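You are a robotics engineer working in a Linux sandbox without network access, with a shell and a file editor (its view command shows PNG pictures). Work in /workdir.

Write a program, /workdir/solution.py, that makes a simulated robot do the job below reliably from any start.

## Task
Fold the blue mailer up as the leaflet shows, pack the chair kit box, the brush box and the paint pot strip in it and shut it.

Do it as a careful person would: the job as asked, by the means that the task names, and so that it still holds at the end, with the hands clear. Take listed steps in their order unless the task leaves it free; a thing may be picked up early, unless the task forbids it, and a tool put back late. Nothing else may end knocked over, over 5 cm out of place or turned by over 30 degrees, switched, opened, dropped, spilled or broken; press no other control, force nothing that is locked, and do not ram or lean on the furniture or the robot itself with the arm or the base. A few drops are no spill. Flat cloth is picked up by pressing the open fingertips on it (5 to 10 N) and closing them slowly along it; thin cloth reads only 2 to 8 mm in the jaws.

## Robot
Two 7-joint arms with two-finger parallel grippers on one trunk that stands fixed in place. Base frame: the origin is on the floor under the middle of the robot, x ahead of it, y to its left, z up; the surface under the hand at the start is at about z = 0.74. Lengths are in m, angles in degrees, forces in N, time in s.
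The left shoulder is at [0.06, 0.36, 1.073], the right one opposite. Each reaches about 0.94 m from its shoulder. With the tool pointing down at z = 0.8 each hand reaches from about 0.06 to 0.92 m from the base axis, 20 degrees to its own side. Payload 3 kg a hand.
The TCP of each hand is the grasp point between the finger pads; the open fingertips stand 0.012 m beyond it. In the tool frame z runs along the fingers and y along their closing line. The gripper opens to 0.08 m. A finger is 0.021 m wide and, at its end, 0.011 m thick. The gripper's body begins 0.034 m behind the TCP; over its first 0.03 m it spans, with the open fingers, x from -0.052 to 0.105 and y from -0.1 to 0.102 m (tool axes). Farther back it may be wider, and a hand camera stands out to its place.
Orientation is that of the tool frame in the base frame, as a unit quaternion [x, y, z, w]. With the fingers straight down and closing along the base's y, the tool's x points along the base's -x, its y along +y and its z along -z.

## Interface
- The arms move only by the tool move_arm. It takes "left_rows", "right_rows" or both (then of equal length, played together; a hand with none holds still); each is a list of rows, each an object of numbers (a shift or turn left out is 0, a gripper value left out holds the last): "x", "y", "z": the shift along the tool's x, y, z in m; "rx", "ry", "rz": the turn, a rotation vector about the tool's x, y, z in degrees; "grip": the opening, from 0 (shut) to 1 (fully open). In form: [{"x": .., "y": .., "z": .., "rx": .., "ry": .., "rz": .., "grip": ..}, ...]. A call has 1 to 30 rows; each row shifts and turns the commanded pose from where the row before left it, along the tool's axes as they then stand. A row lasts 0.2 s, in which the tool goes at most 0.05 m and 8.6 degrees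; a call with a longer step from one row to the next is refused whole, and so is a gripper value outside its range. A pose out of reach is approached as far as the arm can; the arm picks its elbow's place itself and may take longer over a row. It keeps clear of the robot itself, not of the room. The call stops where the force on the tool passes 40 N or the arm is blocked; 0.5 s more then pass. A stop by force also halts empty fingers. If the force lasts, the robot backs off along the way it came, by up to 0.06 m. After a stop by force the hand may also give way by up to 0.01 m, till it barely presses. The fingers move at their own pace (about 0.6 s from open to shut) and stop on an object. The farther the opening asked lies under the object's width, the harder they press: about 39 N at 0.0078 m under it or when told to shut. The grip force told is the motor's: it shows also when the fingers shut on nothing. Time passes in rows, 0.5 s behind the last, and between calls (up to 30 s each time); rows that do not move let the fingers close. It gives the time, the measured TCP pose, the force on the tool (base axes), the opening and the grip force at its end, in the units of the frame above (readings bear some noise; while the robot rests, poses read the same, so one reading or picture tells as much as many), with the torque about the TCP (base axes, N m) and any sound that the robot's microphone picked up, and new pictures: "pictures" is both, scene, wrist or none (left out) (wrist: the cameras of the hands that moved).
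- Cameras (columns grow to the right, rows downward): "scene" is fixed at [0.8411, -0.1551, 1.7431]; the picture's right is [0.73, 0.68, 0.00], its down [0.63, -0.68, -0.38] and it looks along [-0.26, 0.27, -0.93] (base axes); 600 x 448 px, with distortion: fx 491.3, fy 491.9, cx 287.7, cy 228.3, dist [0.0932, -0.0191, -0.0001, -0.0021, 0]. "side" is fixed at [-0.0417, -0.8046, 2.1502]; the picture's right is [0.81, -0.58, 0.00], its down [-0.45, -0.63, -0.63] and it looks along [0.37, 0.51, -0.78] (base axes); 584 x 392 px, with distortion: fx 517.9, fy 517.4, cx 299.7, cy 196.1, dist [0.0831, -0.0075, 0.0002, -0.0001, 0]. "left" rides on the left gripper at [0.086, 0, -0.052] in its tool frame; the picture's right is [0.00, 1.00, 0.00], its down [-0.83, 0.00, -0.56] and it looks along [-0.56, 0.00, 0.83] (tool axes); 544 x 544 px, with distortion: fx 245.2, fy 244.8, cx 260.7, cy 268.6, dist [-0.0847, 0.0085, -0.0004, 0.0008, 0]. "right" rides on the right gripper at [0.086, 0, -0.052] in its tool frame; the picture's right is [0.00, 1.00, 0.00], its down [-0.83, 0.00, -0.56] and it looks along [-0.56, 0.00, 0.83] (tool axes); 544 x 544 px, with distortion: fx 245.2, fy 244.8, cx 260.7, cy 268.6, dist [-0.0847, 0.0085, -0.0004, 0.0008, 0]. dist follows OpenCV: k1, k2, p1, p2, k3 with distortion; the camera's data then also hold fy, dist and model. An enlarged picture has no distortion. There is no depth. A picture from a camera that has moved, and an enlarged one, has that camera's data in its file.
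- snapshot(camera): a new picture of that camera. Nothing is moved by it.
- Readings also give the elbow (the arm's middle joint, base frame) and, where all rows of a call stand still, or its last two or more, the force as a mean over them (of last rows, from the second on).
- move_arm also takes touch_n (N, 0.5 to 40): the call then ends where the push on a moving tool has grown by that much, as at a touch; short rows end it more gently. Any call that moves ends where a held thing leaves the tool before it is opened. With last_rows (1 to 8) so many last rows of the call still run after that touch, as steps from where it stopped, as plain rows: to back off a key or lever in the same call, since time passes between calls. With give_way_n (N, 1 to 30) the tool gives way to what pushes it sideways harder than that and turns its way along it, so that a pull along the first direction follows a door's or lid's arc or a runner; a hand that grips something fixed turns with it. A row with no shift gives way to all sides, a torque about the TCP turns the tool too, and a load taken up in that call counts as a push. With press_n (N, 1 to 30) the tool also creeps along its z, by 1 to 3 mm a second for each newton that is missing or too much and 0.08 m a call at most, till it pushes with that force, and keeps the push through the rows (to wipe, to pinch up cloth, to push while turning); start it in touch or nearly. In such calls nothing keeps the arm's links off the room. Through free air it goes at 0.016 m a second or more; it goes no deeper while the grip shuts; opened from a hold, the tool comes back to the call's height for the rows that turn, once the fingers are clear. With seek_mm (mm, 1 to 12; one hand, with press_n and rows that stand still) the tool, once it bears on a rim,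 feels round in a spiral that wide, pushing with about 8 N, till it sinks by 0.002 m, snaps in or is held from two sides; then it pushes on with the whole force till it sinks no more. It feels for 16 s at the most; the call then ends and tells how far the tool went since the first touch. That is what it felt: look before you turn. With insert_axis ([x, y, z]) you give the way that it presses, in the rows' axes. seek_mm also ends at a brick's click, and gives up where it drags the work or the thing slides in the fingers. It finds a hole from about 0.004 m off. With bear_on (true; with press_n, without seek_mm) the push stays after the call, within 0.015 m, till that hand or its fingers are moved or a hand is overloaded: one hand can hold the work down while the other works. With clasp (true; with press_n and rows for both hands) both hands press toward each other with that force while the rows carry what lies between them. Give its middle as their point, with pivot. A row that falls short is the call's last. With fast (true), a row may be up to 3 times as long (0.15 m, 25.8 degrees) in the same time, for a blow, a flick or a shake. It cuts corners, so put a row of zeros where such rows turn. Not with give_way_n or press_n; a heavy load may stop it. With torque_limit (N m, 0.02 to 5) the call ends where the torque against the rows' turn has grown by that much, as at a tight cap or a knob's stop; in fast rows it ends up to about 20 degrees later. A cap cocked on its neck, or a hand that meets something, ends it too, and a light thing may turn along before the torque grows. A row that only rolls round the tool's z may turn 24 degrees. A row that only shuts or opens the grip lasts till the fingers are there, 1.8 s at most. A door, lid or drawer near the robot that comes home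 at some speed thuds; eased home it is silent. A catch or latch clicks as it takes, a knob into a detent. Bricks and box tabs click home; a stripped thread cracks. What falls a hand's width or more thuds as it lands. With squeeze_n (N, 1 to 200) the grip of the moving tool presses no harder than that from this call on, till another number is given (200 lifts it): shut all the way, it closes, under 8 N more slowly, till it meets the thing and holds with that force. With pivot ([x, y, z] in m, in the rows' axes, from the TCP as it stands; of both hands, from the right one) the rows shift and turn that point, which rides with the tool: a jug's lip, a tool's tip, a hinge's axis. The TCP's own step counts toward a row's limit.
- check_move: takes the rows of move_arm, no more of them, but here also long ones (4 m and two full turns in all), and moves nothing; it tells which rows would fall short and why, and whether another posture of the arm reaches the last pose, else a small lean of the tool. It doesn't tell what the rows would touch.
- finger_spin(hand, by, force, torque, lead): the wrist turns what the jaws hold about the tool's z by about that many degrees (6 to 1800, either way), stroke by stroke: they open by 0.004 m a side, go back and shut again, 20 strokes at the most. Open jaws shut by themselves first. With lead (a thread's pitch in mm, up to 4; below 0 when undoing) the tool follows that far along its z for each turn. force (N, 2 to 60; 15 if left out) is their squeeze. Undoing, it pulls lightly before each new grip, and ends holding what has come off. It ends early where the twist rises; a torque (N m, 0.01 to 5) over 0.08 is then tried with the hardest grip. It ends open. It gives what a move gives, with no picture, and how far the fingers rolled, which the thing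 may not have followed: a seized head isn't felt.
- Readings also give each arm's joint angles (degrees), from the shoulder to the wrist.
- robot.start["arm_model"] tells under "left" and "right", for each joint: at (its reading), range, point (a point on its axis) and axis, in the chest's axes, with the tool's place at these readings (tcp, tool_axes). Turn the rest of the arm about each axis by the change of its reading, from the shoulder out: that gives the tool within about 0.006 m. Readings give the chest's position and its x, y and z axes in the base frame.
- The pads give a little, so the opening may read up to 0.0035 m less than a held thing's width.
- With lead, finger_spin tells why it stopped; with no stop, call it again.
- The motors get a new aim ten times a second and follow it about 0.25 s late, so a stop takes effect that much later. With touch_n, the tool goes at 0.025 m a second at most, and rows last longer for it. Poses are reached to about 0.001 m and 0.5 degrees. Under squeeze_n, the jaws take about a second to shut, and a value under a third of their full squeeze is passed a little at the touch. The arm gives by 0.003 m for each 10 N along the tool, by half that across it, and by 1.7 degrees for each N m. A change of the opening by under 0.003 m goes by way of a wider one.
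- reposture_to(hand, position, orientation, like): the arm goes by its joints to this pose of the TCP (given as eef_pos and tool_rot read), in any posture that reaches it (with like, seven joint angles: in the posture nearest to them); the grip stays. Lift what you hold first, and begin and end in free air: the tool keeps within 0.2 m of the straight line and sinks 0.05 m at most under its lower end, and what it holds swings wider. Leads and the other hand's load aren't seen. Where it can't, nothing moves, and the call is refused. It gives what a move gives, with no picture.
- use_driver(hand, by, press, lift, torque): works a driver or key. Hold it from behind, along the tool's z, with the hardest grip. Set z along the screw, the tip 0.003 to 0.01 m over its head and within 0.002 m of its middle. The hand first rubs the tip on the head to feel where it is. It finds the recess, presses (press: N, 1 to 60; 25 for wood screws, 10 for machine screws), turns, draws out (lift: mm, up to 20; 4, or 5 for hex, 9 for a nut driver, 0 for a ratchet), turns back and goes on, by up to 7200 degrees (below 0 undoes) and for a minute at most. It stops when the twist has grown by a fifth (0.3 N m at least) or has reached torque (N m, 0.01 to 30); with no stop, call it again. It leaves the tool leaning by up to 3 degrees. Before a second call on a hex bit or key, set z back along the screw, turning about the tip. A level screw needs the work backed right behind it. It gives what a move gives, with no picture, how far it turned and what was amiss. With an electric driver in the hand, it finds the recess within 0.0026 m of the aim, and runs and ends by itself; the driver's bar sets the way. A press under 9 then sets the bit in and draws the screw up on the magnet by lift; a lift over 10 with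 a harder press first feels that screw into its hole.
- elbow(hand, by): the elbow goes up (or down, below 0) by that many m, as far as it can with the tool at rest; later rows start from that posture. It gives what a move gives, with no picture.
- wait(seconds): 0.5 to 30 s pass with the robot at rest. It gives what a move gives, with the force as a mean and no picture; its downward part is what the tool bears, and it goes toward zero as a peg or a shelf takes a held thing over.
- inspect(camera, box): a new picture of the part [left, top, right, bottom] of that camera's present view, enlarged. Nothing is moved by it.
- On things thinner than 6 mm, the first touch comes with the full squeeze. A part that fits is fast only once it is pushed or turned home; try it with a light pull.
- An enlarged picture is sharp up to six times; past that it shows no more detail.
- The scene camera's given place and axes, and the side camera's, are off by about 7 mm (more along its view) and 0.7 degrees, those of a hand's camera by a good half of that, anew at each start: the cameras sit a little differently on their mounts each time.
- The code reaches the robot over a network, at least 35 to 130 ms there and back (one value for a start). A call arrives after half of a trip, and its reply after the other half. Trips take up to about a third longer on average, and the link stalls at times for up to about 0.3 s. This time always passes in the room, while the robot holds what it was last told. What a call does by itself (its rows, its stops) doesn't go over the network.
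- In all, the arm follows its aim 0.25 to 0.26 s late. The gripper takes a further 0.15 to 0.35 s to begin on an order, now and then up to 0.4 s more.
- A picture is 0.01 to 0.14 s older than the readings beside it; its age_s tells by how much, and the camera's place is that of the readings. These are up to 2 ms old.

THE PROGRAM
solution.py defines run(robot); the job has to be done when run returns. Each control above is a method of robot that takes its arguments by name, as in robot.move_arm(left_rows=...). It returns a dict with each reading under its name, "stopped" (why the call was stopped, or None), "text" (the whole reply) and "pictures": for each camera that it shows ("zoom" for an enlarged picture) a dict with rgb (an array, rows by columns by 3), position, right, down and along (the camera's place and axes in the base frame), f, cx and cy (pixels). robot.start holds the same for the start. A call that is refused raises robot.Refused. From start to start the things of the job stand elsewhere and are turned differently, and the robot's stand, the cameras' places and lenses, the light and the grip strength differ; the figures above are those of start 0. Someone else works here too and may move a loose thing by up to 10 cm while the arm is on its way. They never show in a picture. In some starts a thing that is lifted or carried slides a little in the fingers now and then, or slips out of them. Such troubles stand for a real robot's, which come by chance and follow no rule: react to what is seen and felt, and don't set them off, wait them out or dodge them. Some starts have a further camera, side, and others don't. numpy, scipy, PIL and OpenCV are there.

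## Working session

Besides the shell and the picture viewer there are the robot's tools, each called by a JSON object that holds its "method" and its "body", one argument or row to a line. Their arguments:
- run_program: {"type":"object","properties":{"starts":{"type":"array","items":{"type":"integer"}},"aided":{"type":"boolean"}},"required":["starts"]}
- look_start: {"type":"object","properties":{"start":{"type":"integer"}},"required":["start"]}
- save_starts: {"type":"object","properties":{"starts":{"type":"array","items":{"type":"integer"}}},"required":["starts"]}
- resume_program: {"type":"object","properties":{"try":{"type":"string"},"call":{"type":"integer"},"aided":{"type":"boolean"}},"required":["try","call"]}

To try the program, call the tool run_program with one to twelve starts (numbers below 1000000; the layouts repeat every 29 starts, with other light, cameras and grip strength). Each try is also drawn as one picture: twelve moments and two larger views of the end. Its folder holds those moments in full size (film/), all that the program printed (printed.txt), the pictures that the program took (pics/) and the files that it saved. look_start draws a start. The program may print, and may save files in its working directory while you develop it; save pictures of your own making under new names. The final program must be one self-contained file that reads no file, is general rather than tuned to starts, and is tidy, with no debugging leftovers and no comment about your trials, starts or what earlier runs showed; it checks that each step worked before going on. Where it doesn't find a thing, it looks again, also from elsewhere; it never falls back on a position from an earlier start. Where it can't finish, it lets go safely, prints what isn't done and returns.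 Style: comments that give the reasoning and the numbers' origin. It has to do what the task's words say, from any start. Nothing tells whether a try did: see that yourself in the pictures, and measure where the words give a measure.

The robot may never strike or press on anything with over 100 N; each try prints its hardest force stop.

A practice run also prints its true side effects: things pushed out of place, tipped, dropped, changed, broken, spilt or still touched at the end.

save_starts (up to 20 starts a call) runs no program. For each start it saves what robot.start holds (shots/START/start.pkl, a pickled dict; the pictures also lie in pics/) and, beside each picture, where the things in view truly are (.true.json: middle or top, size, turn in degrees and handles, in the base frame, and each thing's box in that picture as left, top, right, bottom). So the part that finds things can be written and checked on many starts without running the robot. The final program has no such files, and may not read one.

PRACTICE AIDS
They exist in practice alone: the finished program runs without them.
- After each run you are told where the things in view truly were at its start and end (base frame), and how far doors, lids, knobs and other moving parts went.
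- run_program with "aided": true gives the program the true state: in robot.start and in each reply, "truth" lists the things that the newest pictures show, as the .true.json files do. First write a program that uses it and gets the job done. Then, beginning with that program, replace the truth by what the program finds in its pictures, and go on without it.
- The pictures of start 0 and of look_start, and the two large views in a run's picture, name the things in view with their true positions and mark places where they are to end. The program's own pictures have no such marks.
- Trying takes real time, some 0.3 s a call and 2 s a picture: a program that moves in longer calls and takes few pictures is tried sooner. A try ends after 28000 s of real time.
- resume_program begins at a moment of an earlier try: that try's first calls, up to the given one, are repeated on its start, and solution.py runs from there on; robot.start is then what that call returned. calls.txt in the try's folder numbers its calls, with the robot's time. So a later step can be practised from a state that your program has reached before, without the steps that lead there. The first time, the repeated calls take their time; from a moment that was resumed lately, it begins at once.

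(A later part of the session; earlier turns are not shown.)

```bash
cd /workdir; cat dev/src/d_plan.py; sed -n 1,330p dev/src/e_job.py
```

```text
# ------------------------------------------------------------- planning the slide of the blank
# Flat card gives nothing to grip, and a finger on top drags it only about half as far as it
# goes.  But two shut grippers in opposite inner corners of the outline cage it, and it follows
# them exactly.  A corner is given by the middle of the fingertips that sit in it (11 from both
# edges) and by the way out of it.

def cages():
    """Each pair of corners that faces one another, as {hand: (place, way out)}, for both hands."""
    pairs = []
    for side in NAME:
        front_ear = (np.array([side * 143.0, -63.7]), np.array([side, -1.0]))
        back_ear = (np.array([-side * 143.0, 63.7]), np.array([-side, 1.0]))
        tuck = (np.array([-side * 83.5, 229.1]), np.array([-side, 1.0]))
        for a, b in ((front_ear, back_ear), (front_ear, tuck)):
            pairs += [{LEFT: a, RIGHT: b}, {LEFT: b, RIGHT: a}]
    return pairs


CAGES = cages()


def reach_corner(side, place, way):
    """For a corner at this place that opens that way: how far the hand leans over the blank to reach
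    it (20 at the most), and how far it still falls short.
    """
    out = place - SHOULDER[side]
    distance = np.linalg.norm(out, axis=-1)
    gain, short = WRIST * (out * way).sum(-1) / distance / np.sqrt(2), distance + 12 - REACH
    sine = np.clip(short / np.maximum(gain, 1), 0, cs(20)[1] * np.clip(gain / 80, 0, 1))
    return np.degrees(np.arcsin(sine)), short - sine * gain


def about_middle(x, y, yaw):
    """The frame of a blank whose centre of area lies at (x, y)."""
    return Frame(*((x, y) - (rot(Z, yaw) @ MIDDLE)[:2]), yaw)


def plan_carry(blank, goal, edge, clearance):
    """The first carry on the cheapest way to the goal, as (cage, frames); None if none can start.

    The search runs on a lattice of places, turns and cages.  clearance(points) tells how far
    points on the table are from anything that must not be touched.
    """
    cell, turn, regrip = 12.0, 5.0, 60.0     # a change of cage costs as much as 60 cells
    start, end = blank.point(MIDDLE)[:2], goal.point(MIDDLE)[:2]
    lines = [np.arange(np.floor((min(a, b) - e) / cell) - 8, np.ceil((max(a, b) - e) / cell) + 9) * cell + e
             for a, b, e in zip(start, end, end)]
    yaws = goal.yaw + np.arange(0, 360, turn)
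    middle = np.stack(np.meshgrid(*lines, indexing='ij'), -1)[:, :, None]
    spins = np.array([rot(Z, yaw)[:2, :2] for yaw in yaws])

    def placed(point):
        return middle + spins @ (point - MIDDLE[:2])

    room = np.min([clearance(placed(point)) for point in outline_points(35)], axis=0)
    first = (*(np.argmin(abs(line - a)) for line, a in zip(lines, start)),
             int(round((blank.yaw - goal.yaw) / turn)) % len(yaws))
    last = (*(np.argmin(abs(line - a)) for line, a in zip(lines, end)), 0)
    # The blank may start nearer to something than is liked, and its weight stays on the table.
    free = (room >= min(8.0, room[first], room[last])) & (middle[..., 0] > min(edge + 100, start[0] - cell))
    usable = []
    for cage in CAGES:
        tips = {side: placed(place + 3 * way) for side, (place, way) in cage.items()}
        across = tips[LEFT] - tips[RIGHT]
        # With the hands' line more than 55 degrees off the shoulders' the arms would meet.
        ok = free & (abs(np.arctan2(across[..., 0], across[..., 1])) < np.radians(55))
        for side, p in tips.items():
            ok &= (reach_corner(side, p, spins @ cage[side][1])[1] < 1) & (p[..., 0] > edge + 5)
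            ok &= (clearance(p) > 20) & (clearance(p, tall=True) > 112)      # the fingers, and the hand's body
        usable.append(ok)
    usable = np.array(usable)
    number = np.cumsum(usable).reshape(usable.shape) - 1
    links = []
    for shift in itertools.product((-1, 0, 1), repeat=3):
        both = usable & np.roll(usable, shift, (1, 2, 3))
        both[:, [0, -1]] = both[:, :, [0, -1]] = False       # only the turn wraps round
        if any(shift):
            links.append((both, np.roll(number, shift, (1, 2, 3)), np.linalg.norm(shift)))
    for shift in range(1, len(CAGES)):
        links.append((usable & np.roll(usable, shift, 0), np.roll(number, shift, 0), regrip))
    nodes = np.argwhere(usable)
    off = abs(nodes[:, 1:] - first)
    off[:, 2] = np.minimum(off[:, 2], len(yaws) - off[:, 2])
    in_reach = np.array([all(reach_corner(side, blank.point((*place, 0))[:2], blank.R[:2, :2] @ way)[1] < 8
                             for side, (place, way) in cage.items()) for cage in CAGES])
    sources = np.flatnonzero((off.max(1) <= 1) & in_reach[nodes[:, 0]])
    targets = np.flatnonzero((nodes[:, 1:] == last).all(1))
    if not len(sources) or not len(targets):
        return None
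    graph = sparse.coo_matrix((np.concatenate([np.full(both.sum(), cost) for both, _, cost in links]),
                               (np.concatenate([number[both] for both, _, _ in links]),
                                np.concatenate([other[both] for both, other, _ in links]))), (len(nodes),) * 2)
    cost, onward, _ = dijkstra(graph, directed=False, indices=targets, min_only=True, return_predecessors=True)
    node = min(sources, key=lambda n: cost[n])
    if not np.isfinite(cost[node]):
        return None
    cage, frames = nodes[node][0], []
    while node >= 0 and nodes[node][0] == cage:
        _, i, j, k = nodes[node]
        frames.append(about_middle(lines[0][i], lines[1][j], yaws[k]))
        node = onward[node]
    return CAGES[cage], frames



# ---------------------------------------------------------------------- choosing the box's place

def area(side, x0, x1, y0, y1, high=False):
    """Points round a rectangle on one side of the box; a high one may lie over the board."""
    corners = [(x, y, high) for x, y in rectangle(side * x0, side * x1, y0, y1)]
    return np.array(between(corners + corners[:1], 10))


def best_place(clearance, xs, yaws, points, hands=()):
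    """The frame near (545, 130), where both arms get all round the box, in which these points of the
    table are clear and the hands reach these (side, pose).  Also gives the cost of any frame.
    """
    def cost(x, y, yaw):
        places, spin = np.stack(np.broadcast_arrays(x, y), -1), rot(Z, yaw)[:2, :2]
        total = np.linalg.norm(places - (545, 130), axis=-1) + 4 * abs(wrap(yaw + 90))
        spots = places[..., None, :] + points[:, :2] @ spin.T
        room = np.where(points[:, 2], clearance(spots, tall=True), clearance(spots))
        total = total + 10 * np.maximum(8 - room.min(-1), 0)
        for side, pose in hands:
            wrist = pose.back(WRIST).p
            level = np.linalg.norm(places + spin @ wrist[:2] - SHOULDER[side], axis=-1)
            total = total + 20 * np.maximum(np.hypot(level, SHOULDER_HEIGHT - wrist[2]) - REACH + 10, 0)
        return total

    xs, ys = np.asarray(xs, float), np.arange(10.0, 420.0, 6.0)
    costs = np.array([cost(xs[:, None], ys, yaw) for yaw in yaws])
    k, i, j = np.unravel_index(costs.argmin(), costs.shape)
    return Frame(xs[i], ys[j], yaws[k]), lambda frame: cost(np.array([frame.x]), frame.y, frame.yaw)[0]

# ------------------------------------------------------------------------- poses at the card

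def lookout(side, shift=(0, 0, 0)):
    """From here the hand's camera sees the whole box, and the hand is clear of the other one."""
    return camera_pose(np.array([side * 227.0, -66.0, 320.0]) + shift, np.array([0.0, 50.0, 115.0]))


def across(side, lean, pitch=0.0):
    """Tool axes with the closing line across a side wall and the body leaning outward."""
    return rot(X, pitch) @ rot(Y, side * lean) @ axes(-Z, -X)


def aside(side):
    """Half way between the lookout and the poses with the camera on top, so the wrist turns the near way."""
    return Pose((side * 240, -20, 230), across(side, 25))


def resting(point, R, gap=None):
    """The pose in which the lowest corner of the shut fingertips is as high as the point."""
    return tip(np.asarray(point) + Z * (FINGER_HALF * abs(R[2, 0]) + FINGER_THICK * abs(R[2, 1])), R, gap=gap)


class Pinch:
    """A grip on the front wall, near one end of it and leaning outward to make room for the other hand."""

    def __init__(self, side, x=58.0, height=57.0, lean=30.0):
        self.side, self.x, self.height, self.lean = side, x, height, lean

    def pose(self, angle, y=-HALF_DEPTH, z=HALF_CARD):
        """The hand's pose when the wall stands at the angle over its crease at (y, z)."""
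        c, s = cs(angle)
        R = rot(X, 90 - angle) @ rot(Y, self.side * self.lean) @ axes(-Z, -self.side * Y)
        return Pose((self.side * self.x, y - self.height * c, z + self.height * s), R)

    def fork(self, angle, slope, depth, below, gap):
        """Open jaws, sloping down toward the wall; the lower pad reaches depth past its edge, below it."""
        (c, s), (C, S) = cs(angle), cs(slope)
        along, off = depth - FINGER_END, gap / 2 - below
        return Pose((self.side * self.x, -HALF_DEPTH - FRONT_HEIGHT * c - HALF_CARD * s + along * C + off * S,
                     HALF_CARD + FRONT_HEIGHT * s - HALF_CARD * c - along * S + off * C), self.pose(slope).R, gap)


def level_hand(side, slope):
    """Tool axes of a hand that comes level from the side to grip a flap that rises at this slope."""
    return rot(X, slope - 90) @ leaning(outward(side), 90)


def tuck_pose(side, back, lid, tuck, stretch=0.0, least=0.0):
    """A grip on the side of the tuck flap, 48 from its crease, for these angles of the three creases."""
    slope = back + lid + tuck
    return Pose((side * 60, *(on_lid(back, lid, LID_LENGTH) + (48 + stretch) * np.array(cs(slope)))),
                level_hand(side, max(slope, least)))


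def grasp_pose(thing, y, z):
    """Jaws across the thing, y off its middle and z over the table; leaning if it lies beyond the arm's reach."""
    p = ROOM.local(thing.point((0, y, z)))
    out = p[:2] - SHOULDER[RIGHT]
    lean = np.degrees(np.arcsin(np.clip((np.linalg.norm(out) + 5 - REACH) / WRIST, 0, 0.25)))
    return Pose(p, rot((out[1], -out[0], 0), lean) @ rot(Z, (thing.yaw + 45) % 180 - 45) @ axes(-Z, Y))


def tipped(y, z, angle):
    """Where (y, z) goes when the floor panel is tipped up about its back crease."""
    c, s = cs(angle)
    return HALF_DEPTH - (HALF_DEPTH - y) * c + z * s, (HALF_DEPTH - y) * s + z * c


# ----------------------------------------------------------------------------------- the job

class Job:
    OVERHANG = 32.0      # of the front wall past the table's edge: room for a finger under it

    def __init__(self, robot):
        self.arms = Arms(robot)
        self.eyes = Eyes(self.arms)
        self.fold = dict(FLAT)       # the creases' angles as last seen or as expected
        self.pinch = None            # the grip that holds the box now
        self.edge = self.front_at_rest = None

    @property
    def box(self):
        return self.arms.frame

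    def lid_angles(self):
        return self.fold['back wall'], self.fold['lid'], self.fold['tuck flap']

    def expect(self, angles):
        self.fold.update(angles)

    def look(self, *loose, was=None):
        """Measures the box's place and the loose creases, which may also still be as they were."""
        arms = self.arms
        folds = [self.fold] + ([{**self.fold, **{name: was[name] for name in loose}}] if was and loose else [])
        shifts = [(0, 0, 0), (0, -50, 30), (0, 60, 30)]
        if any(name.endswith('ear') for name in loose):      # from the first, a flat front ear is seen edge on
            shifts.reverse()
        for shift in shifts:
            free = [side for side in NAME if not self.is_holder(side)]
            arms.together({side: [lookout(side, shift).opened(80)] for side in free})
            for side in free:
                arms.relax(side)
            fit = self.eyes.fit_box(free, self.box, folds, loose)
            if fit:
                arms.frame = fit[0]
                self.fold.update(fit[1])
                if self.pinch:
                    self.pinch.x = abs(arms.pose(self.pinch.side).p[0])
                return
            self.let_go()
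        raise Trouble('the box is not to be seen')

    def withdraw(self):
        """After trouble: sets down or lets go what the hands hold, and takes them away along their fingers."""
        arms = self.arms
        for side in sorted(NAME, key=self.is_holder):
            arms.catch_up(side)
            with contextlib.suppress(Trouble):
                if arms.holds_thing(side):
                    arms.go(side, arms.aimed(side).moved(z=20 - arms.aimed(side).p[2]), step=10, touch_n=5)
                    arms.grip(side, arms.gap(side) + 12)
                elif self.is_holder(side) and arms.holds_card(side):
                    self.let_go()
            with contextlib.suppress(Trouble):
                arms.grip(side, 32 if 1.5 < arms.gap(side) < 12 else None, squeeze_n=200)
                if arms.aimed(side).p[2] < 200:
                    clear = arms.aimed(side).back(70)
                    arms.go(side, clear, clear.moved(z=max(200 - clear.p[2], 0)), step=20)
        if self.pinch:
            self.pinch = None
            self.expect({'front wall': self.front_at_rest})

    def do(self, what, act, *loose):
        """Does a step as far as it goes, and then looks at the creases that it moves."""
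        was = dict(self.fold)
        try:
            act()
        except Trouble as trouble:
            print(f'Trying to {what}: {trouble}.')
            self.withdraw()
            with contextlib.suppress(Trouble):
                self.arms.together({side: [aside(side)] for side in NAME})
        self.look(*loose, was=was)

    def attempt(self, what, act, loose, done):
        for _ in range(3):
            self.do(what, act, *loose)
            if done():
                return
        raise Trouble(f'three tries to {what} have failed')

    def is_holder(self, side):
        return self.pinch is not None and self.pinch.side == side

    def folded(self, least, *creases):
        return all(self.fold[name] > least for name in creases)

    # ------------------------------------------------------------------- sliding the blank

    def blank_goal(self):
        x = self.edge - self.OVERHANG + HALF_DEPTH + FRONT_HEIGHT
        return best_place(self.eyes.clearance, [x], [-90.0], outline_points(20) @ ((1.05, 0, 0), (0, 1, 0)))[0]

    def blank_at_edge(self):
        goal = self.blank_goal()
        return abs(self.box.x - goal.x) < 7 and -10 < self.box.y - goal.y < 30 and abs(wrap(self.box.yaw + 90)) < 4

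    def carry(self, cage, frames):
        arms, blank = self.arms, self.box
        low = 1.5        # higher, a fingertip may ride up on the card; lower, it may stick to the table
        half_way = frames[len(frames) // 2].yaw
        half_way = blank.yaw + wrap(half_way - blank.yaw)
        # The fingertips stay square to the card; of the four ways, that with most travel in the wrist.
        turns = {side: 90 * round((roll - half_way) / 90) for side, roll in ((LEFT, 30), (RIGHT, 75))}

        def corner(frame, side, out, z, gap=None):       # a hand leans about the corner of its fingertips
            (place, way), square = cage[side], rot(Z, turns[side]) @ axes(-Z, Y)
            lean, _ = reach_corner(side, frame.point((*place, 0))[:2], frame.R[:2, :2] @ way)
            x, y, _ = square.T @ (*(-FINGER_THICK * way), 0)
            return tip((*(place + (out - FINGER_THICK) * way), z), rot((way[1], -way[0], 0), lean) @ square, x, y, gap)

        def both(*spots, **options):
            return arms.together({side: [corner(self.box, side, *spot) for spot in spots] for side in NAME}, **options)

        self.turn_wrists({side: blank.pose(corner(blank, side, 12, 130)) for side in NAME})
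        both((12, 130, 0), (12, 40))
        if not self.eyes.blank_still_at(blank):
            return both((12, 130))
        both((12, 15))
        both((12, 5), step=8)
        slide = {side: [ROOM.local_pose(frame.pose(corner(frame, side, 1, low))) for frame in frames] for side in NAME}
        if (both((12, low), (1, low), step=4, touch_n=16)
                or arms.together(slide, step=9, turn=2.6, frame=ROOM, touch_n=16)):
            raise Trouble('a fingertip has caught')
        arms.frame = frames[-1]
        both((6, 2), (10, 25), step=8)
        both((25, 130))

    def turn_wrists(self, goals):
        """Goes to downward poses by way of the wrists' middle, so that neither turns into its stop."""
        self.arms.together({side: [Pose(ROOM.local((goal.p + self.arms.aim[side].p) / 2), rot(Z, 45) @ axes(-Z, Y)),
                                   ROOM.local_pose(goal)] for side, goal in goals.items()}, frame=ROOM)

    def bring_blank(self):
        """Slides the blank to the table's edge, with its front wall toward the robot."""
        for _ in range(12):
            if self.blank_at_edge():
                return
            plan = plan_carry(self.box, self.blank_goal(), self.edge, self.eyes.clearance)
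            if not plan:
                raise Trouble('no two corners of the blank are in reach')
            try:
                self.carry(*plan)
            except Trouble as trouble:
                print(f'Sliding the blank: {trouble}.')
                self.withdraw()
            self.arms.frame = self.eyes.find_blank(self.box)
            for side in NAME:
                self.arms.relax(side)
        raise Trouble('the blank does not come to the edge')

    # ---------------------------------------------------------------------- holding the box

    def pin(self, side, x, y, azimuth):
        """Holds the flat card down at (x, y) with the shut fingers, leaning out of the other hand's way."""
        arms, R = self.arms, leaning(azimuth, 32)
        arms.go(side, resting((x, y, 110), R, gap=0), resting((x, y, 40), R))
        arms.relax(side)
        arms.go(side, resting((x, y, 8), R), step=10)
        arms.press(side, 6)
        arms.press(side, 25, bear_on=True)
        for _ in range(2):       # a leaning hand also pushes sideways, by 3.5 N for each mm it is off
            drift = arms.force(side) * (1, 1, 0)
            if np.linalg.norm(drift) > 2:
                arms.go(side, *[arms.aimed(side).moved(*drift / 3.5)] * 3, press_n=25, bear_on=True,
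                        insert_axis=[float(v) for v in R.T @ -Z])

    def lift_off(self, side, out=80.0):
        here = self.arms.aimed(side)
        self.arms.go(side, here.moved(z=20), here.moved(x=side * out, z=130), aside(side))

    def check_pinch(self, side, what):
        if not self.arms.holds_card(side):
            raise Trouble(f'the {what} is not in the jaws')

    def bear_down(self):
        self.check_pinch(self.pinch.side, 'front wall')
        self.arms.press(self.pinch.side, 5, rows=4)
        self.arms.press(self.pinch.side, 10, rows=3, bear_on=True)

    def hold(self, side):
        """Has this hand hold the box by its front wall and press it to the table."""
        if self.is_holder(side):
            return
        if self.pinch:
            self.let_go()
            self.look()
        if self.fold['front wall'] < 60:         # too low for the hand's body
            self.overfold_front()
            self.look('front wall', 'back wall')
        arms, pinch = self.arms, Pinch(side)
        pose = pinch.pose(min(self.fold['front wall'] + 2, 88))
        arms.go(side, pose.back(60).moved(z=30).opened(48), pose.back(40))
        arms.go(side, pose, step=20)
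        arms.grip(side, 0)
        self.check_pinch(side, 'front wall')
        self.pinch = pinch
        arms.go(side, pinch.pose(90))
        self.bear_down()
        self.expect({'front wall': 90})

    def let_go(self):
        if self.pinch:
            arms, side = self.arms, self.pinch.side
            arms.go(side, self.pinch.pose(max(self.front_at_rest, 64)))
            arms.grip(side, 32)
            arms.go(side, arms.aimed(side).back(70), lookout(side))
            self.pinch = None
            self.expect({'front wall': self.front_at_rest})

    def make_room(self, areas, hands=()):
        """Slides the held box to where it and these areas round it are clear, and these poses in reach."""
        arms, pinch, angle = self.arms, self.pinch, self.fold['front wall']
        areas = areas + [area(RIGHT, -135, 135, 50, 245, high=True)]        # under the lid
        areas += [area(side, 0, 228 if self.fold[part(side, 'outer wall')] < 20 else 135, -60, 60) for side in NAME]
        goal, cost = best_place(self.eyes.clearance, np.arange(self.edge + 67, 680, 6), np.arange(-102.0, -65, 6),
                                np.vstack(areas), hands)
        if cost(self.box) > cost(goal) + 25 or self.box.x < self.edge + 60:
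            arms.go(pinch.side, pinch.pose(angle, z=2.5))
            arms.frame = goal
            arms.go(pinch.side, pinch.pose(angle, z=2.5), pinch.pose(angle), step=15, turn=3)
            self.bear_down()

    def tuck_approach(self, side):
        """The poses that lead to the grip on the tuck flap."""
        grip = tuck_pose(side, *self.lid_angles(), least=60 if self.fold['lid'] < -20 else 0)     # clear of the table
        return [grip.moved(x=side * 100, y=-30, z=90).opened(80), grip.moved(x=side * 55, z=8), grip]

    def room_for_tuck(self, side, *areas):
        poses = self.tuck_approach(side)
        y = poses[-1].p[1]
        self.make_room([area(side, 90, 190, y - 100, y + 70), area(side, 90, 330, y - 60, y + 30), *areas],
                       [(side, pose) for pose in poses])

    def take_tuck(self, side):
        self.arms.go(side, aside(side), *self.tuck_approach(side), step=30)
        self.arms.grip(side, 0)
        self.check_pinch(side, 'tuck flap')

    def swing(self, side, *keys, count=8):
        """Leads the held tuck flap through these (back wall, lid, tuck, stretch)."""
        self.arms.go(side, *[tuck_pose(side, *key) for key in between(keys, count)], step=15)

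    def drop_tuck(self, side):
        self.arms.grip(side, 64)
        here = self.arms.aimed(side)
        self.arms.go(side, here.back(100), here.back(140).moved(z=80), aside(side))

    # ------------------------------------------------------------------------ front and back

    def raise_walls(self):
        """Forks the front wall up at the table's edge, then turns the floor over onto the pinned lid."""
        arms, pinch = self.arms, Pinch(RIGHT, x=62.0, height=57.5, lean=0.0)
        start, slope, end = self.fold['front wall'], 48.0, 56.0
        arms.go(LEFT, aside(LEFT))
        self.pin(LEFT, -45, 5, 150)
        fork = pinch.fork(start, slope, 22, 4, 48)
        arms.go(RIGHT, fork.moved(y=-21, z=110).opened(48), fork.moved(y=-21), step=30)
        arms.go(RIGHT, fork, step=8)
```

```bash
cd /workdir; sed -n 331,600p dev/src/e_job.py
```

```text
        arms.go(RIGHT, *[pinch.fork(*key, 0, 48) for key in between([(start, slope, 22), (end, end, 20)], 11)],
                *[pinch.fork(end, end, 20, 0, gap) for gap in (38, 28, 18, 10, 3)])
        arms.grip(RIGHT, 0)
        self.expect({'front wall': 28})
        self.check_pinch(RIGHT, 'front wall')
        arms.go(LEFT, arms.aimed(LEFT).moved(z=20), arms.aimed(LEFT).moved(z=60))
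        if self.box.x > 540:     # on a far table the lid is only in reach while the floor overhangs
            held = arms.aimed(RIGHT)
            arms.frame = Frame(max(self.box.x - 100, 535), self.box.y, self.box.yaw)
            arms.go(RIGHT, held, step=12)
        self.pin(LEFT, -62, 200, 150)

        def page(angle):     # the floor turned up about its back crease, the hand nearly as it was
            return pinch.pose(end + angle / 21, *tipped(-HALF_DEPTH - 0.5, HALF_CARD, angle))

        # Turned by 128, the back wall stays at about 50 once the floor lies flat again.
        arms.go(RIGHT, *map(page, np.linspace(5, 128, 22)), *map(page, np.linspace(123, 60, 10)))
        self.check_pinch(RIGHT, 'front wall')
        self.lift_off(LEFT)
        box = self.box
        arms.frame = Frame(max(box.x + 15, self.edge + 75), box.y, box.yaw)
        arms.go(RIGHT, pinch.pose(80, z=6), step=8, turn=3)
        arms.press(RIGHT, 5, rows=10)
        pinch.height = (arms.pose(RIGHT).p[2] - HALF_CARD) / cs(80)[1]      # the wall slips a little in the jaws
        arms.go(RIGHT, pinch.pose(80))
        self.pinch, self.front_at_rest = pinch, 45.0
        self.expect({'front wall': 80, 'back wall': 51})
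        self.bear_down()
        self.room_for_tuck(LEFT)

    def crease_lid(self):
        """With the tuck flap for a handle, folds the back wall far in, the lid back and the tuck in.

        The lid then hangs back, out of the hands' way, and its weight no longer opens the back wall.
        """
        self.hold(RIGHT)
        self.take_tuck(LEFT)
        back, lid, tuck = self.lid_angles()
        # Wall and lid are one straight strut.  It kinks the right way if it is pushed together while the
        # wall is still near its rest and the tuck is bent backward: to 22 over level, if the wrist goes so far.
        slope = max(22, back + lid + tuck - (self.arms.spare_roll(LEFT) - 2.5) / 1.15)
        kinked = (back + 19, -33, slope + 14 - back, 0)
        keys = [(back + 2, 0, slope - 2 - back, 2), kinked] if lid > -20 else [kinked]
        self.swing(LEFT, (back, lid, tuck, 0), *keys, count=6)
        self.swing(LEFT, kinked, (99, -50, -10, 0), count=8)
        self.swing(LEFT, (99, -50, -10, 0), (138, -100, 40, 0), count=14)
        self.swing(LEFT, (138, -100, 40, 0), (112, -95, 88, 0), (70, -45, 48, 0))
        self.check_pinch(LEFT, 'tuck flap')
        self.drop_tuck(LEFT)
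        self.expect({'back wall': 62, 'lid': -47, 'tuck flap': 42})

    def overfold_front(self):
        """Presses the front wall down to about 148, from where it springs back to nearly upright."""
        arms, R = self.arms, across(RIGHT, 12)
        arms.go(LEFT, aside(LEFT))
        self.pin(LEFT, -140, -10, 180)
        self.let_go()

        def on_wall(angle):
            c, s = cs(angle)
            return tip((42, -HALF_DEPTH - 54 * c - HALF_CARD * s, HALF_CARD + 54 * s - HALF_CARD * c), R, x=-FINGER_HALF)

        c, s = cs(min(self.fold['front wall'], 48))
        under = tip((42, -HALF_DEPTH - FRONT_HEIGHT * c - 30, FRONT_HEIGHT * s - 13), R)
        arms.go(RIGHT, under.moved(z=75).opened(0), under)
        arms.go(RIGHT, on_wall(90), *map(on_wall, np.linspace(97, 138, 7)), step=10)
        arms.press(RIGHT, 8, 16, 24, way=unit((0, 0.3, -0.95)))
        arms.go(RIGHT, *map(on_wall, np.linspace(135, 90, 7)), tip((42, -85, 50), R), tip((42, -85, 110), R), step=15)
        arms.go(RIGHT, lookout(RIGHT))
        self.lift_off(LEFT)
        self.front_at_rest = 83.0
        self.expect({'front wall': 83})

    # ---------------------------------------------------------------------------- side walls

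    def fold_ear(self, side, end):
        """One finger of the open jaws sweeps the ear round to 171; it springs back to about 85."""
        wall = self.fold[END[end] + ' wall']
        yields = wall < 75       # a back wall that no side holds yet gives way to the push
        # Through the ear, the finger first drags such a wall upright and later pushes it back.
        turns, walls = ((0, 15, 70, 110, 171), (wall, 80, 84, 68, wall - 16)) if yields else ((90, 171), (wall + 2, wall))
        R, gap = across(side, 20, 10 if end == BACK and not yields else 0), 44

        def finger(x, y, z):
            return tip((side * x, end * y, z), R, y=side * (gap + FINGER_THICK) / 2)

        def on_ear(angle):       # 33 from the ear's crease and 28 up the wall
            (c, s), (C, S) = cs(angle), cs(np.interp(angle, turns, walls))
            up, inward = np.interp(angle, (50, 95), (57, 28)), 33 * s - HALF_CARD * c
            normal = unit((s, c * S))
            off = normal * (abs(normal) @ (FINGER_THICK / 2, FINGER_HALF))
            # An ear that leans over the finger bears on it with its top edge, and would wedge under
            # the flare of the shank; so until the ear is upright the fingertip keeps near that edge.
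            z = HALF_CARD + np.interp(angle, (70, 100), (57 - 16 / S, 28)) * S + inward * C
            return finger(EAR_CREASE + 33 * c + HALF_CARD * s + off[0], HALF_DEPTH + up * C - inward * S + off[1],
                          max(np.interp(angle, (110, 140), (37, 28 if yields else 37)), z))

        arms, y = self.arms, HALF_DEPTH + 64 * cs(walls[0])[0] + 26
        arms.go(side, finger(165, y, 130).opened(gap), finger(165, y, 42))
        arms.go(side, finger(120, y, 42), on_ear(0), step=12)
        arms.go(side, *map(on_ear, np.linspace(10, 171, 17)), *map(on_ear, np.arange(156, 60, -15)),
                on_ear(66).moved(z=55), step=25)
        self.expect({ear(side, end): 85})

    def fold_ears(self, side):
        self.hold(-side)
        self.make_room([area(side, 90, 230, -110, 150)])
        for end in (BACK, FRONT):
            if not self.folded(70, ear(side, end)):
                self.fold_ear(side, end)
        self.arms.go(side, self.arms.aimed(side).moved(x=side * 40, z=80))

    def raise_side(self, side):
        """Tips the box up so that a finger gets under the side wall, and creases the wall upright."""
        rigid = self.folded(60, part(-side, 'inner wall'))       # the front wall is locked to the floor
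        self.hold(-side)
        self.make_room([area(side, 90, 305 + 25 * rigid, -90, 40)])
        arms, pinch, R = self.arms, self.pinch, leaning(outward(side), 50)
        tilt = 26.0 if rigid else 30.0

        def finger(x, y, z):
            return tip((side * x, y, z), R, x=FINGER_HALF)

        def under(angle, tilt, radius=108.0):
            c, s = cs(angle)
            y, z = tipped(np.interp(angle, (30, 70), (-27, -1)), radius * s, tilt)
            return finger(HALF_WIDTH + radius * c, y - 11, z)

        def holder(tilt):
            return pinch.pose(90 + rigid * tilt, *tipped(-HALF_DEPTH, 1.0, tilt))

        entry = finger(202, tipped(-27, 0, tilt)[0] - 11, 19)
        arms.go(side, aside(side), entry.back(100).moved(z=30).opened(0), entry.back(60))
        arms.go(-side, *map(holder, np.linspace(0, tilt, 8)))
        arms.go(side, entry.back(36).moved(z=-12 * rigid), entry,        # dipping under the wall's end
                under(0, tilt, 112), *[under(a, tilt) for a in np.linspace(5, 30, 6)], step=12)
        keys = between([(30, tilt), (55, 0)], 8)
        arms.together({side: [under(*key) for key in keys], -side: [holder(t) for _, t in keys]})
        self.bear_down()
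        arms.go(side, *[under(a, 0, 104) for a in np.linspace(61, 97, 7)])
        arms.go(side, finger(60, -12, 94), finger(50, -12, 80), step=8)      # on over the top, creasing that too
        arms.go(side, finger(70, -12, 105), finger(130, -12, 112), finger(190, -12, 110), finger(210, -12, 150), step=20)
        arms.go(side, aside(side))
        self.expect(dict(zip(side_wall(side), (45, 38, 10))))

    def roll_side(self, side):
        """Straddles the raised wall with the open jaws, so that the palm rolls its upper half down inside."""
        arms = self.arms

        def straddle(x, z, lean, gap):       # (x, z) is the end of the outer pad
            return tip((side * x, -4, z), across(side, lean), y=-side * gap / 2, gap=gap)

        # The inner finger sticks to the card, so it first swings on an arc about the wall's foot.
        arc = [(215, 52, 45, 56), (182, 56, 45, 56), (155, 67, 45, 56), (125, 69, 45, 56), (100, 63, 45, 55), (90, 52, 45, 54)]
        down = [arc[-1], (90, 52, 35, 50), (90, 50, 25, 44), (90, 45, 15, 38), (90.5, 36, 4, 36), (91, 29, 0, 33)]
        arms.go(side, straddle(225, 140, 45, 56), straddle(*arc[0]), *[straddle(*key) for key in between(arc, 4)])
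        self.let_go()        # the jaws hold the box from here on, and the wrists would meet
        arms.go(side, *[straddle(*key) for key in between(down, 4)])
        arms.press(side, 6, 15)
        # Eased off by 4, the jaws bring the tab over its slot; loosely shut, they let the palm push it home.
        z = arms.pose(side).p[2] - FINGER_END + 4
        shut = straddle(90.2, z, 0, 9.6).opened(0)
        arms.heard = ''
        for gap in (27, 21, 15, 10):
            arms.go(side, *[straddle(90.2, z, 0, gap)] * 3)
        arms.go(side, shut, shut, shut)
        arms.go(side, shut, shut, shut, squeeze_n=5)
        arms.press(side, 6, 15, 28)
        arms.grip(side, 28, squeeze_n=200)
        arms.press(side, 6, 28)      # without the jaws' friction the wall top comes down level
        arms.go(side, straddle(99, 110, 0, 28), straddle(130, 170, 0, 28))
        self.expect({name: 90 for name in (*side_wall(side), ear(side, FRONT), ear(side, BACK))})
        self.expect({'back wall': max(self.fold['back wall'], 84)})

    def lock_first_side(self, side):
        """The wall top only comes down over upright ears, so the other hand holds the back wall up."""
        self.hold(-side)
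        self.room_for_tuck(-side, area(side, 90, 240, -50, 30))
        self.let_go()
        self.look('back wall', 'lid', 'tuck flap')
        self.take_tuck(-side)
        back, lid, tuck = self.lid_angles()
        # Folded to 80, the tuck's spring keeps the free floor panel down on the table; yet it slides a little.
        self.swing(-side, (back, lid, max(tuck, 60 - back - lid), 0), (back + 4, lid, 80, 0), (97, -35, 80, 0))
        self.expect({'back wall': 90, 'lid': -30, 'tuck flap': 82})
        self.arms.go(side, lookout(side))
        for _ in range(3):
            fit = self.eyes.fit_box([side], self.box, [self.fold], ('back wall', 'lid', 'tuck flap'))
            if not fit:
                raise Trouble('the held box is not to be seen')
            self.arms.frame = fit[0]
            if fit[1]['back wall'] > 86:
                break
            self.arms.go(-side, tuck_pose(-side, 97, -35, 80), step=8)
        self.roll_side(side)
        self.swing(-side, (97, -35, 80, 0), (86, -42, 45, 0))
        self.drop_tuck(-side)
        self.expect({'back wall': 88, 'lid': -49, 'tuck flap': 46})

    def lock_second_side(self, side):
        self.hold(-side)
        self.make_room([area(side, 90, 240, -40, 30)])
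        self.roll_side(side)

    def build_side(self, side, lock):
        ears, wall = (ear(side, BACK), ear(side, FRONT)), side_wall(side)
        self.attempt(f'fold the {NAME[side]} ears in', lambda: self.fold_ears(side), ('back wall', *ears),
                     lambda: self.folded(70, *ears))
        self.attempt(f'raise the {NAME[side]} wall', lambda: self.raise_side(side), wall, lambda: self.folded(30, wall[0]))
        try:
            self.attempt(f'lock the {NAME[side]} wall', lambda: lock(side), ('back wall', 'lid', *wall),
                         lambda: self.folded(80, wall[0]) and 'click' in self.arms.heard)
        except Trouble:          # a wall that stays upright by itself is locked, even if no click was heard
            if not self.folded(80, wall[0]):
                raise
        self.expect({name: 90 for name in wall})

    # --------------------------------------------------------------------------------- the lid

    def fold_wing(self, side):
        """Pinches the wing round to 66, then pushes it flat on the lid; it springs back to about 94."""
        self.hold(-side)
        self.make_room([area(side, 90, 220, 50, 200, high=True)])
        arms, (back, lid, _) = self.arms, self.lid_angles()
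        slope = max(back + lid + 8, 30)

        def at(slope, out, off, turn, gap, finger=False):
            normal = np.cross(X, (0, *cs(slope)))
            c, s = cs(turn)
            closing = side * normal * c - X * s
            R = axes(np.cross(-Y, closing), closing)
            p = (side * (WING_CREASE + out), *on_lid(back + 3, slope - back - 3, 57, off))
            return tip(p, R, y=-side * gap / 2, gap=gap) if finger else Pose(p, R, gap)

        def pinching(angle, turn, gap):
            return at(slope, *(50 * np.array(cs(angle))), turn, gap)

        def pushing(slope, out, off, share):     # the lid gives way under the push, to 22 below level
            return at(slope - (slope + 22) * share, out, off, 66, 24, finger=True)

        push = [(19, 41, 0), (4, 44, 0), (-10, 43, 0.05), (-23, 39, 0.18), (-35, 33, 0.36), (-46, 25, 0.55),
                (-54, 16, 0.75), (-57, 6, 1)]
        arms.go(side, at(slope, 110, 70, 60, 70), at(slope, 85, 25, 38, 70), pinching(0, 38, 70), step=30)
        arms.go(side, *[pinching(*key) for key in between([(0, 38, 70), (38, 38, 8)], 10)],
                *[pinching(a, a, 8) for a in np.linspace(44, 66, 5)])
        arms.go(side, *[pushing(slope, *key) for key in push[:3]], step=5)
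        arms.go(side, *[pushing(slope, *key) for key in push[3:]], step=8, turn=4)
        arms.go(side, *[pushing(slope - 8, *key) for key in push[-2:0:-1]], step=12)
        arms.go(side, *[pushing(slope, *key, 0) for key in ((10, 50), (20, 85), (90, 110))], step=20)
        self.expect({part(side, 'lid wing'): 94, 'lid': -63})

    def pin_side(self, side):
        """Lays a nearly level hand on a side wall's top, where the lid passes it."""
        arms, R = self.arms, leaning(outward(side), 86)

        def at(x, z):
            return tip((side * x, -34, z), R, x=-FINGER_HALF)

        arms.go(side, aside(side), at(155, 120).opened(0), at(85.5, 95))
        arms.go(side, at(85.5, 74), step=10)
        arms.press(side, 6)
        arms.press(side, 22, bear_on=True)

    def shut(self):
        """Lifts the lid from behind, then lowers it with the open jaws astride the tuck's crease.

        One finger bears on the lid and the other bends the tuck in, so its edge passes the front wall.
        """
        arms, side, gap = self.arms, LEFT, 62.0
        back, lid, _ = self.lid_angles()
```

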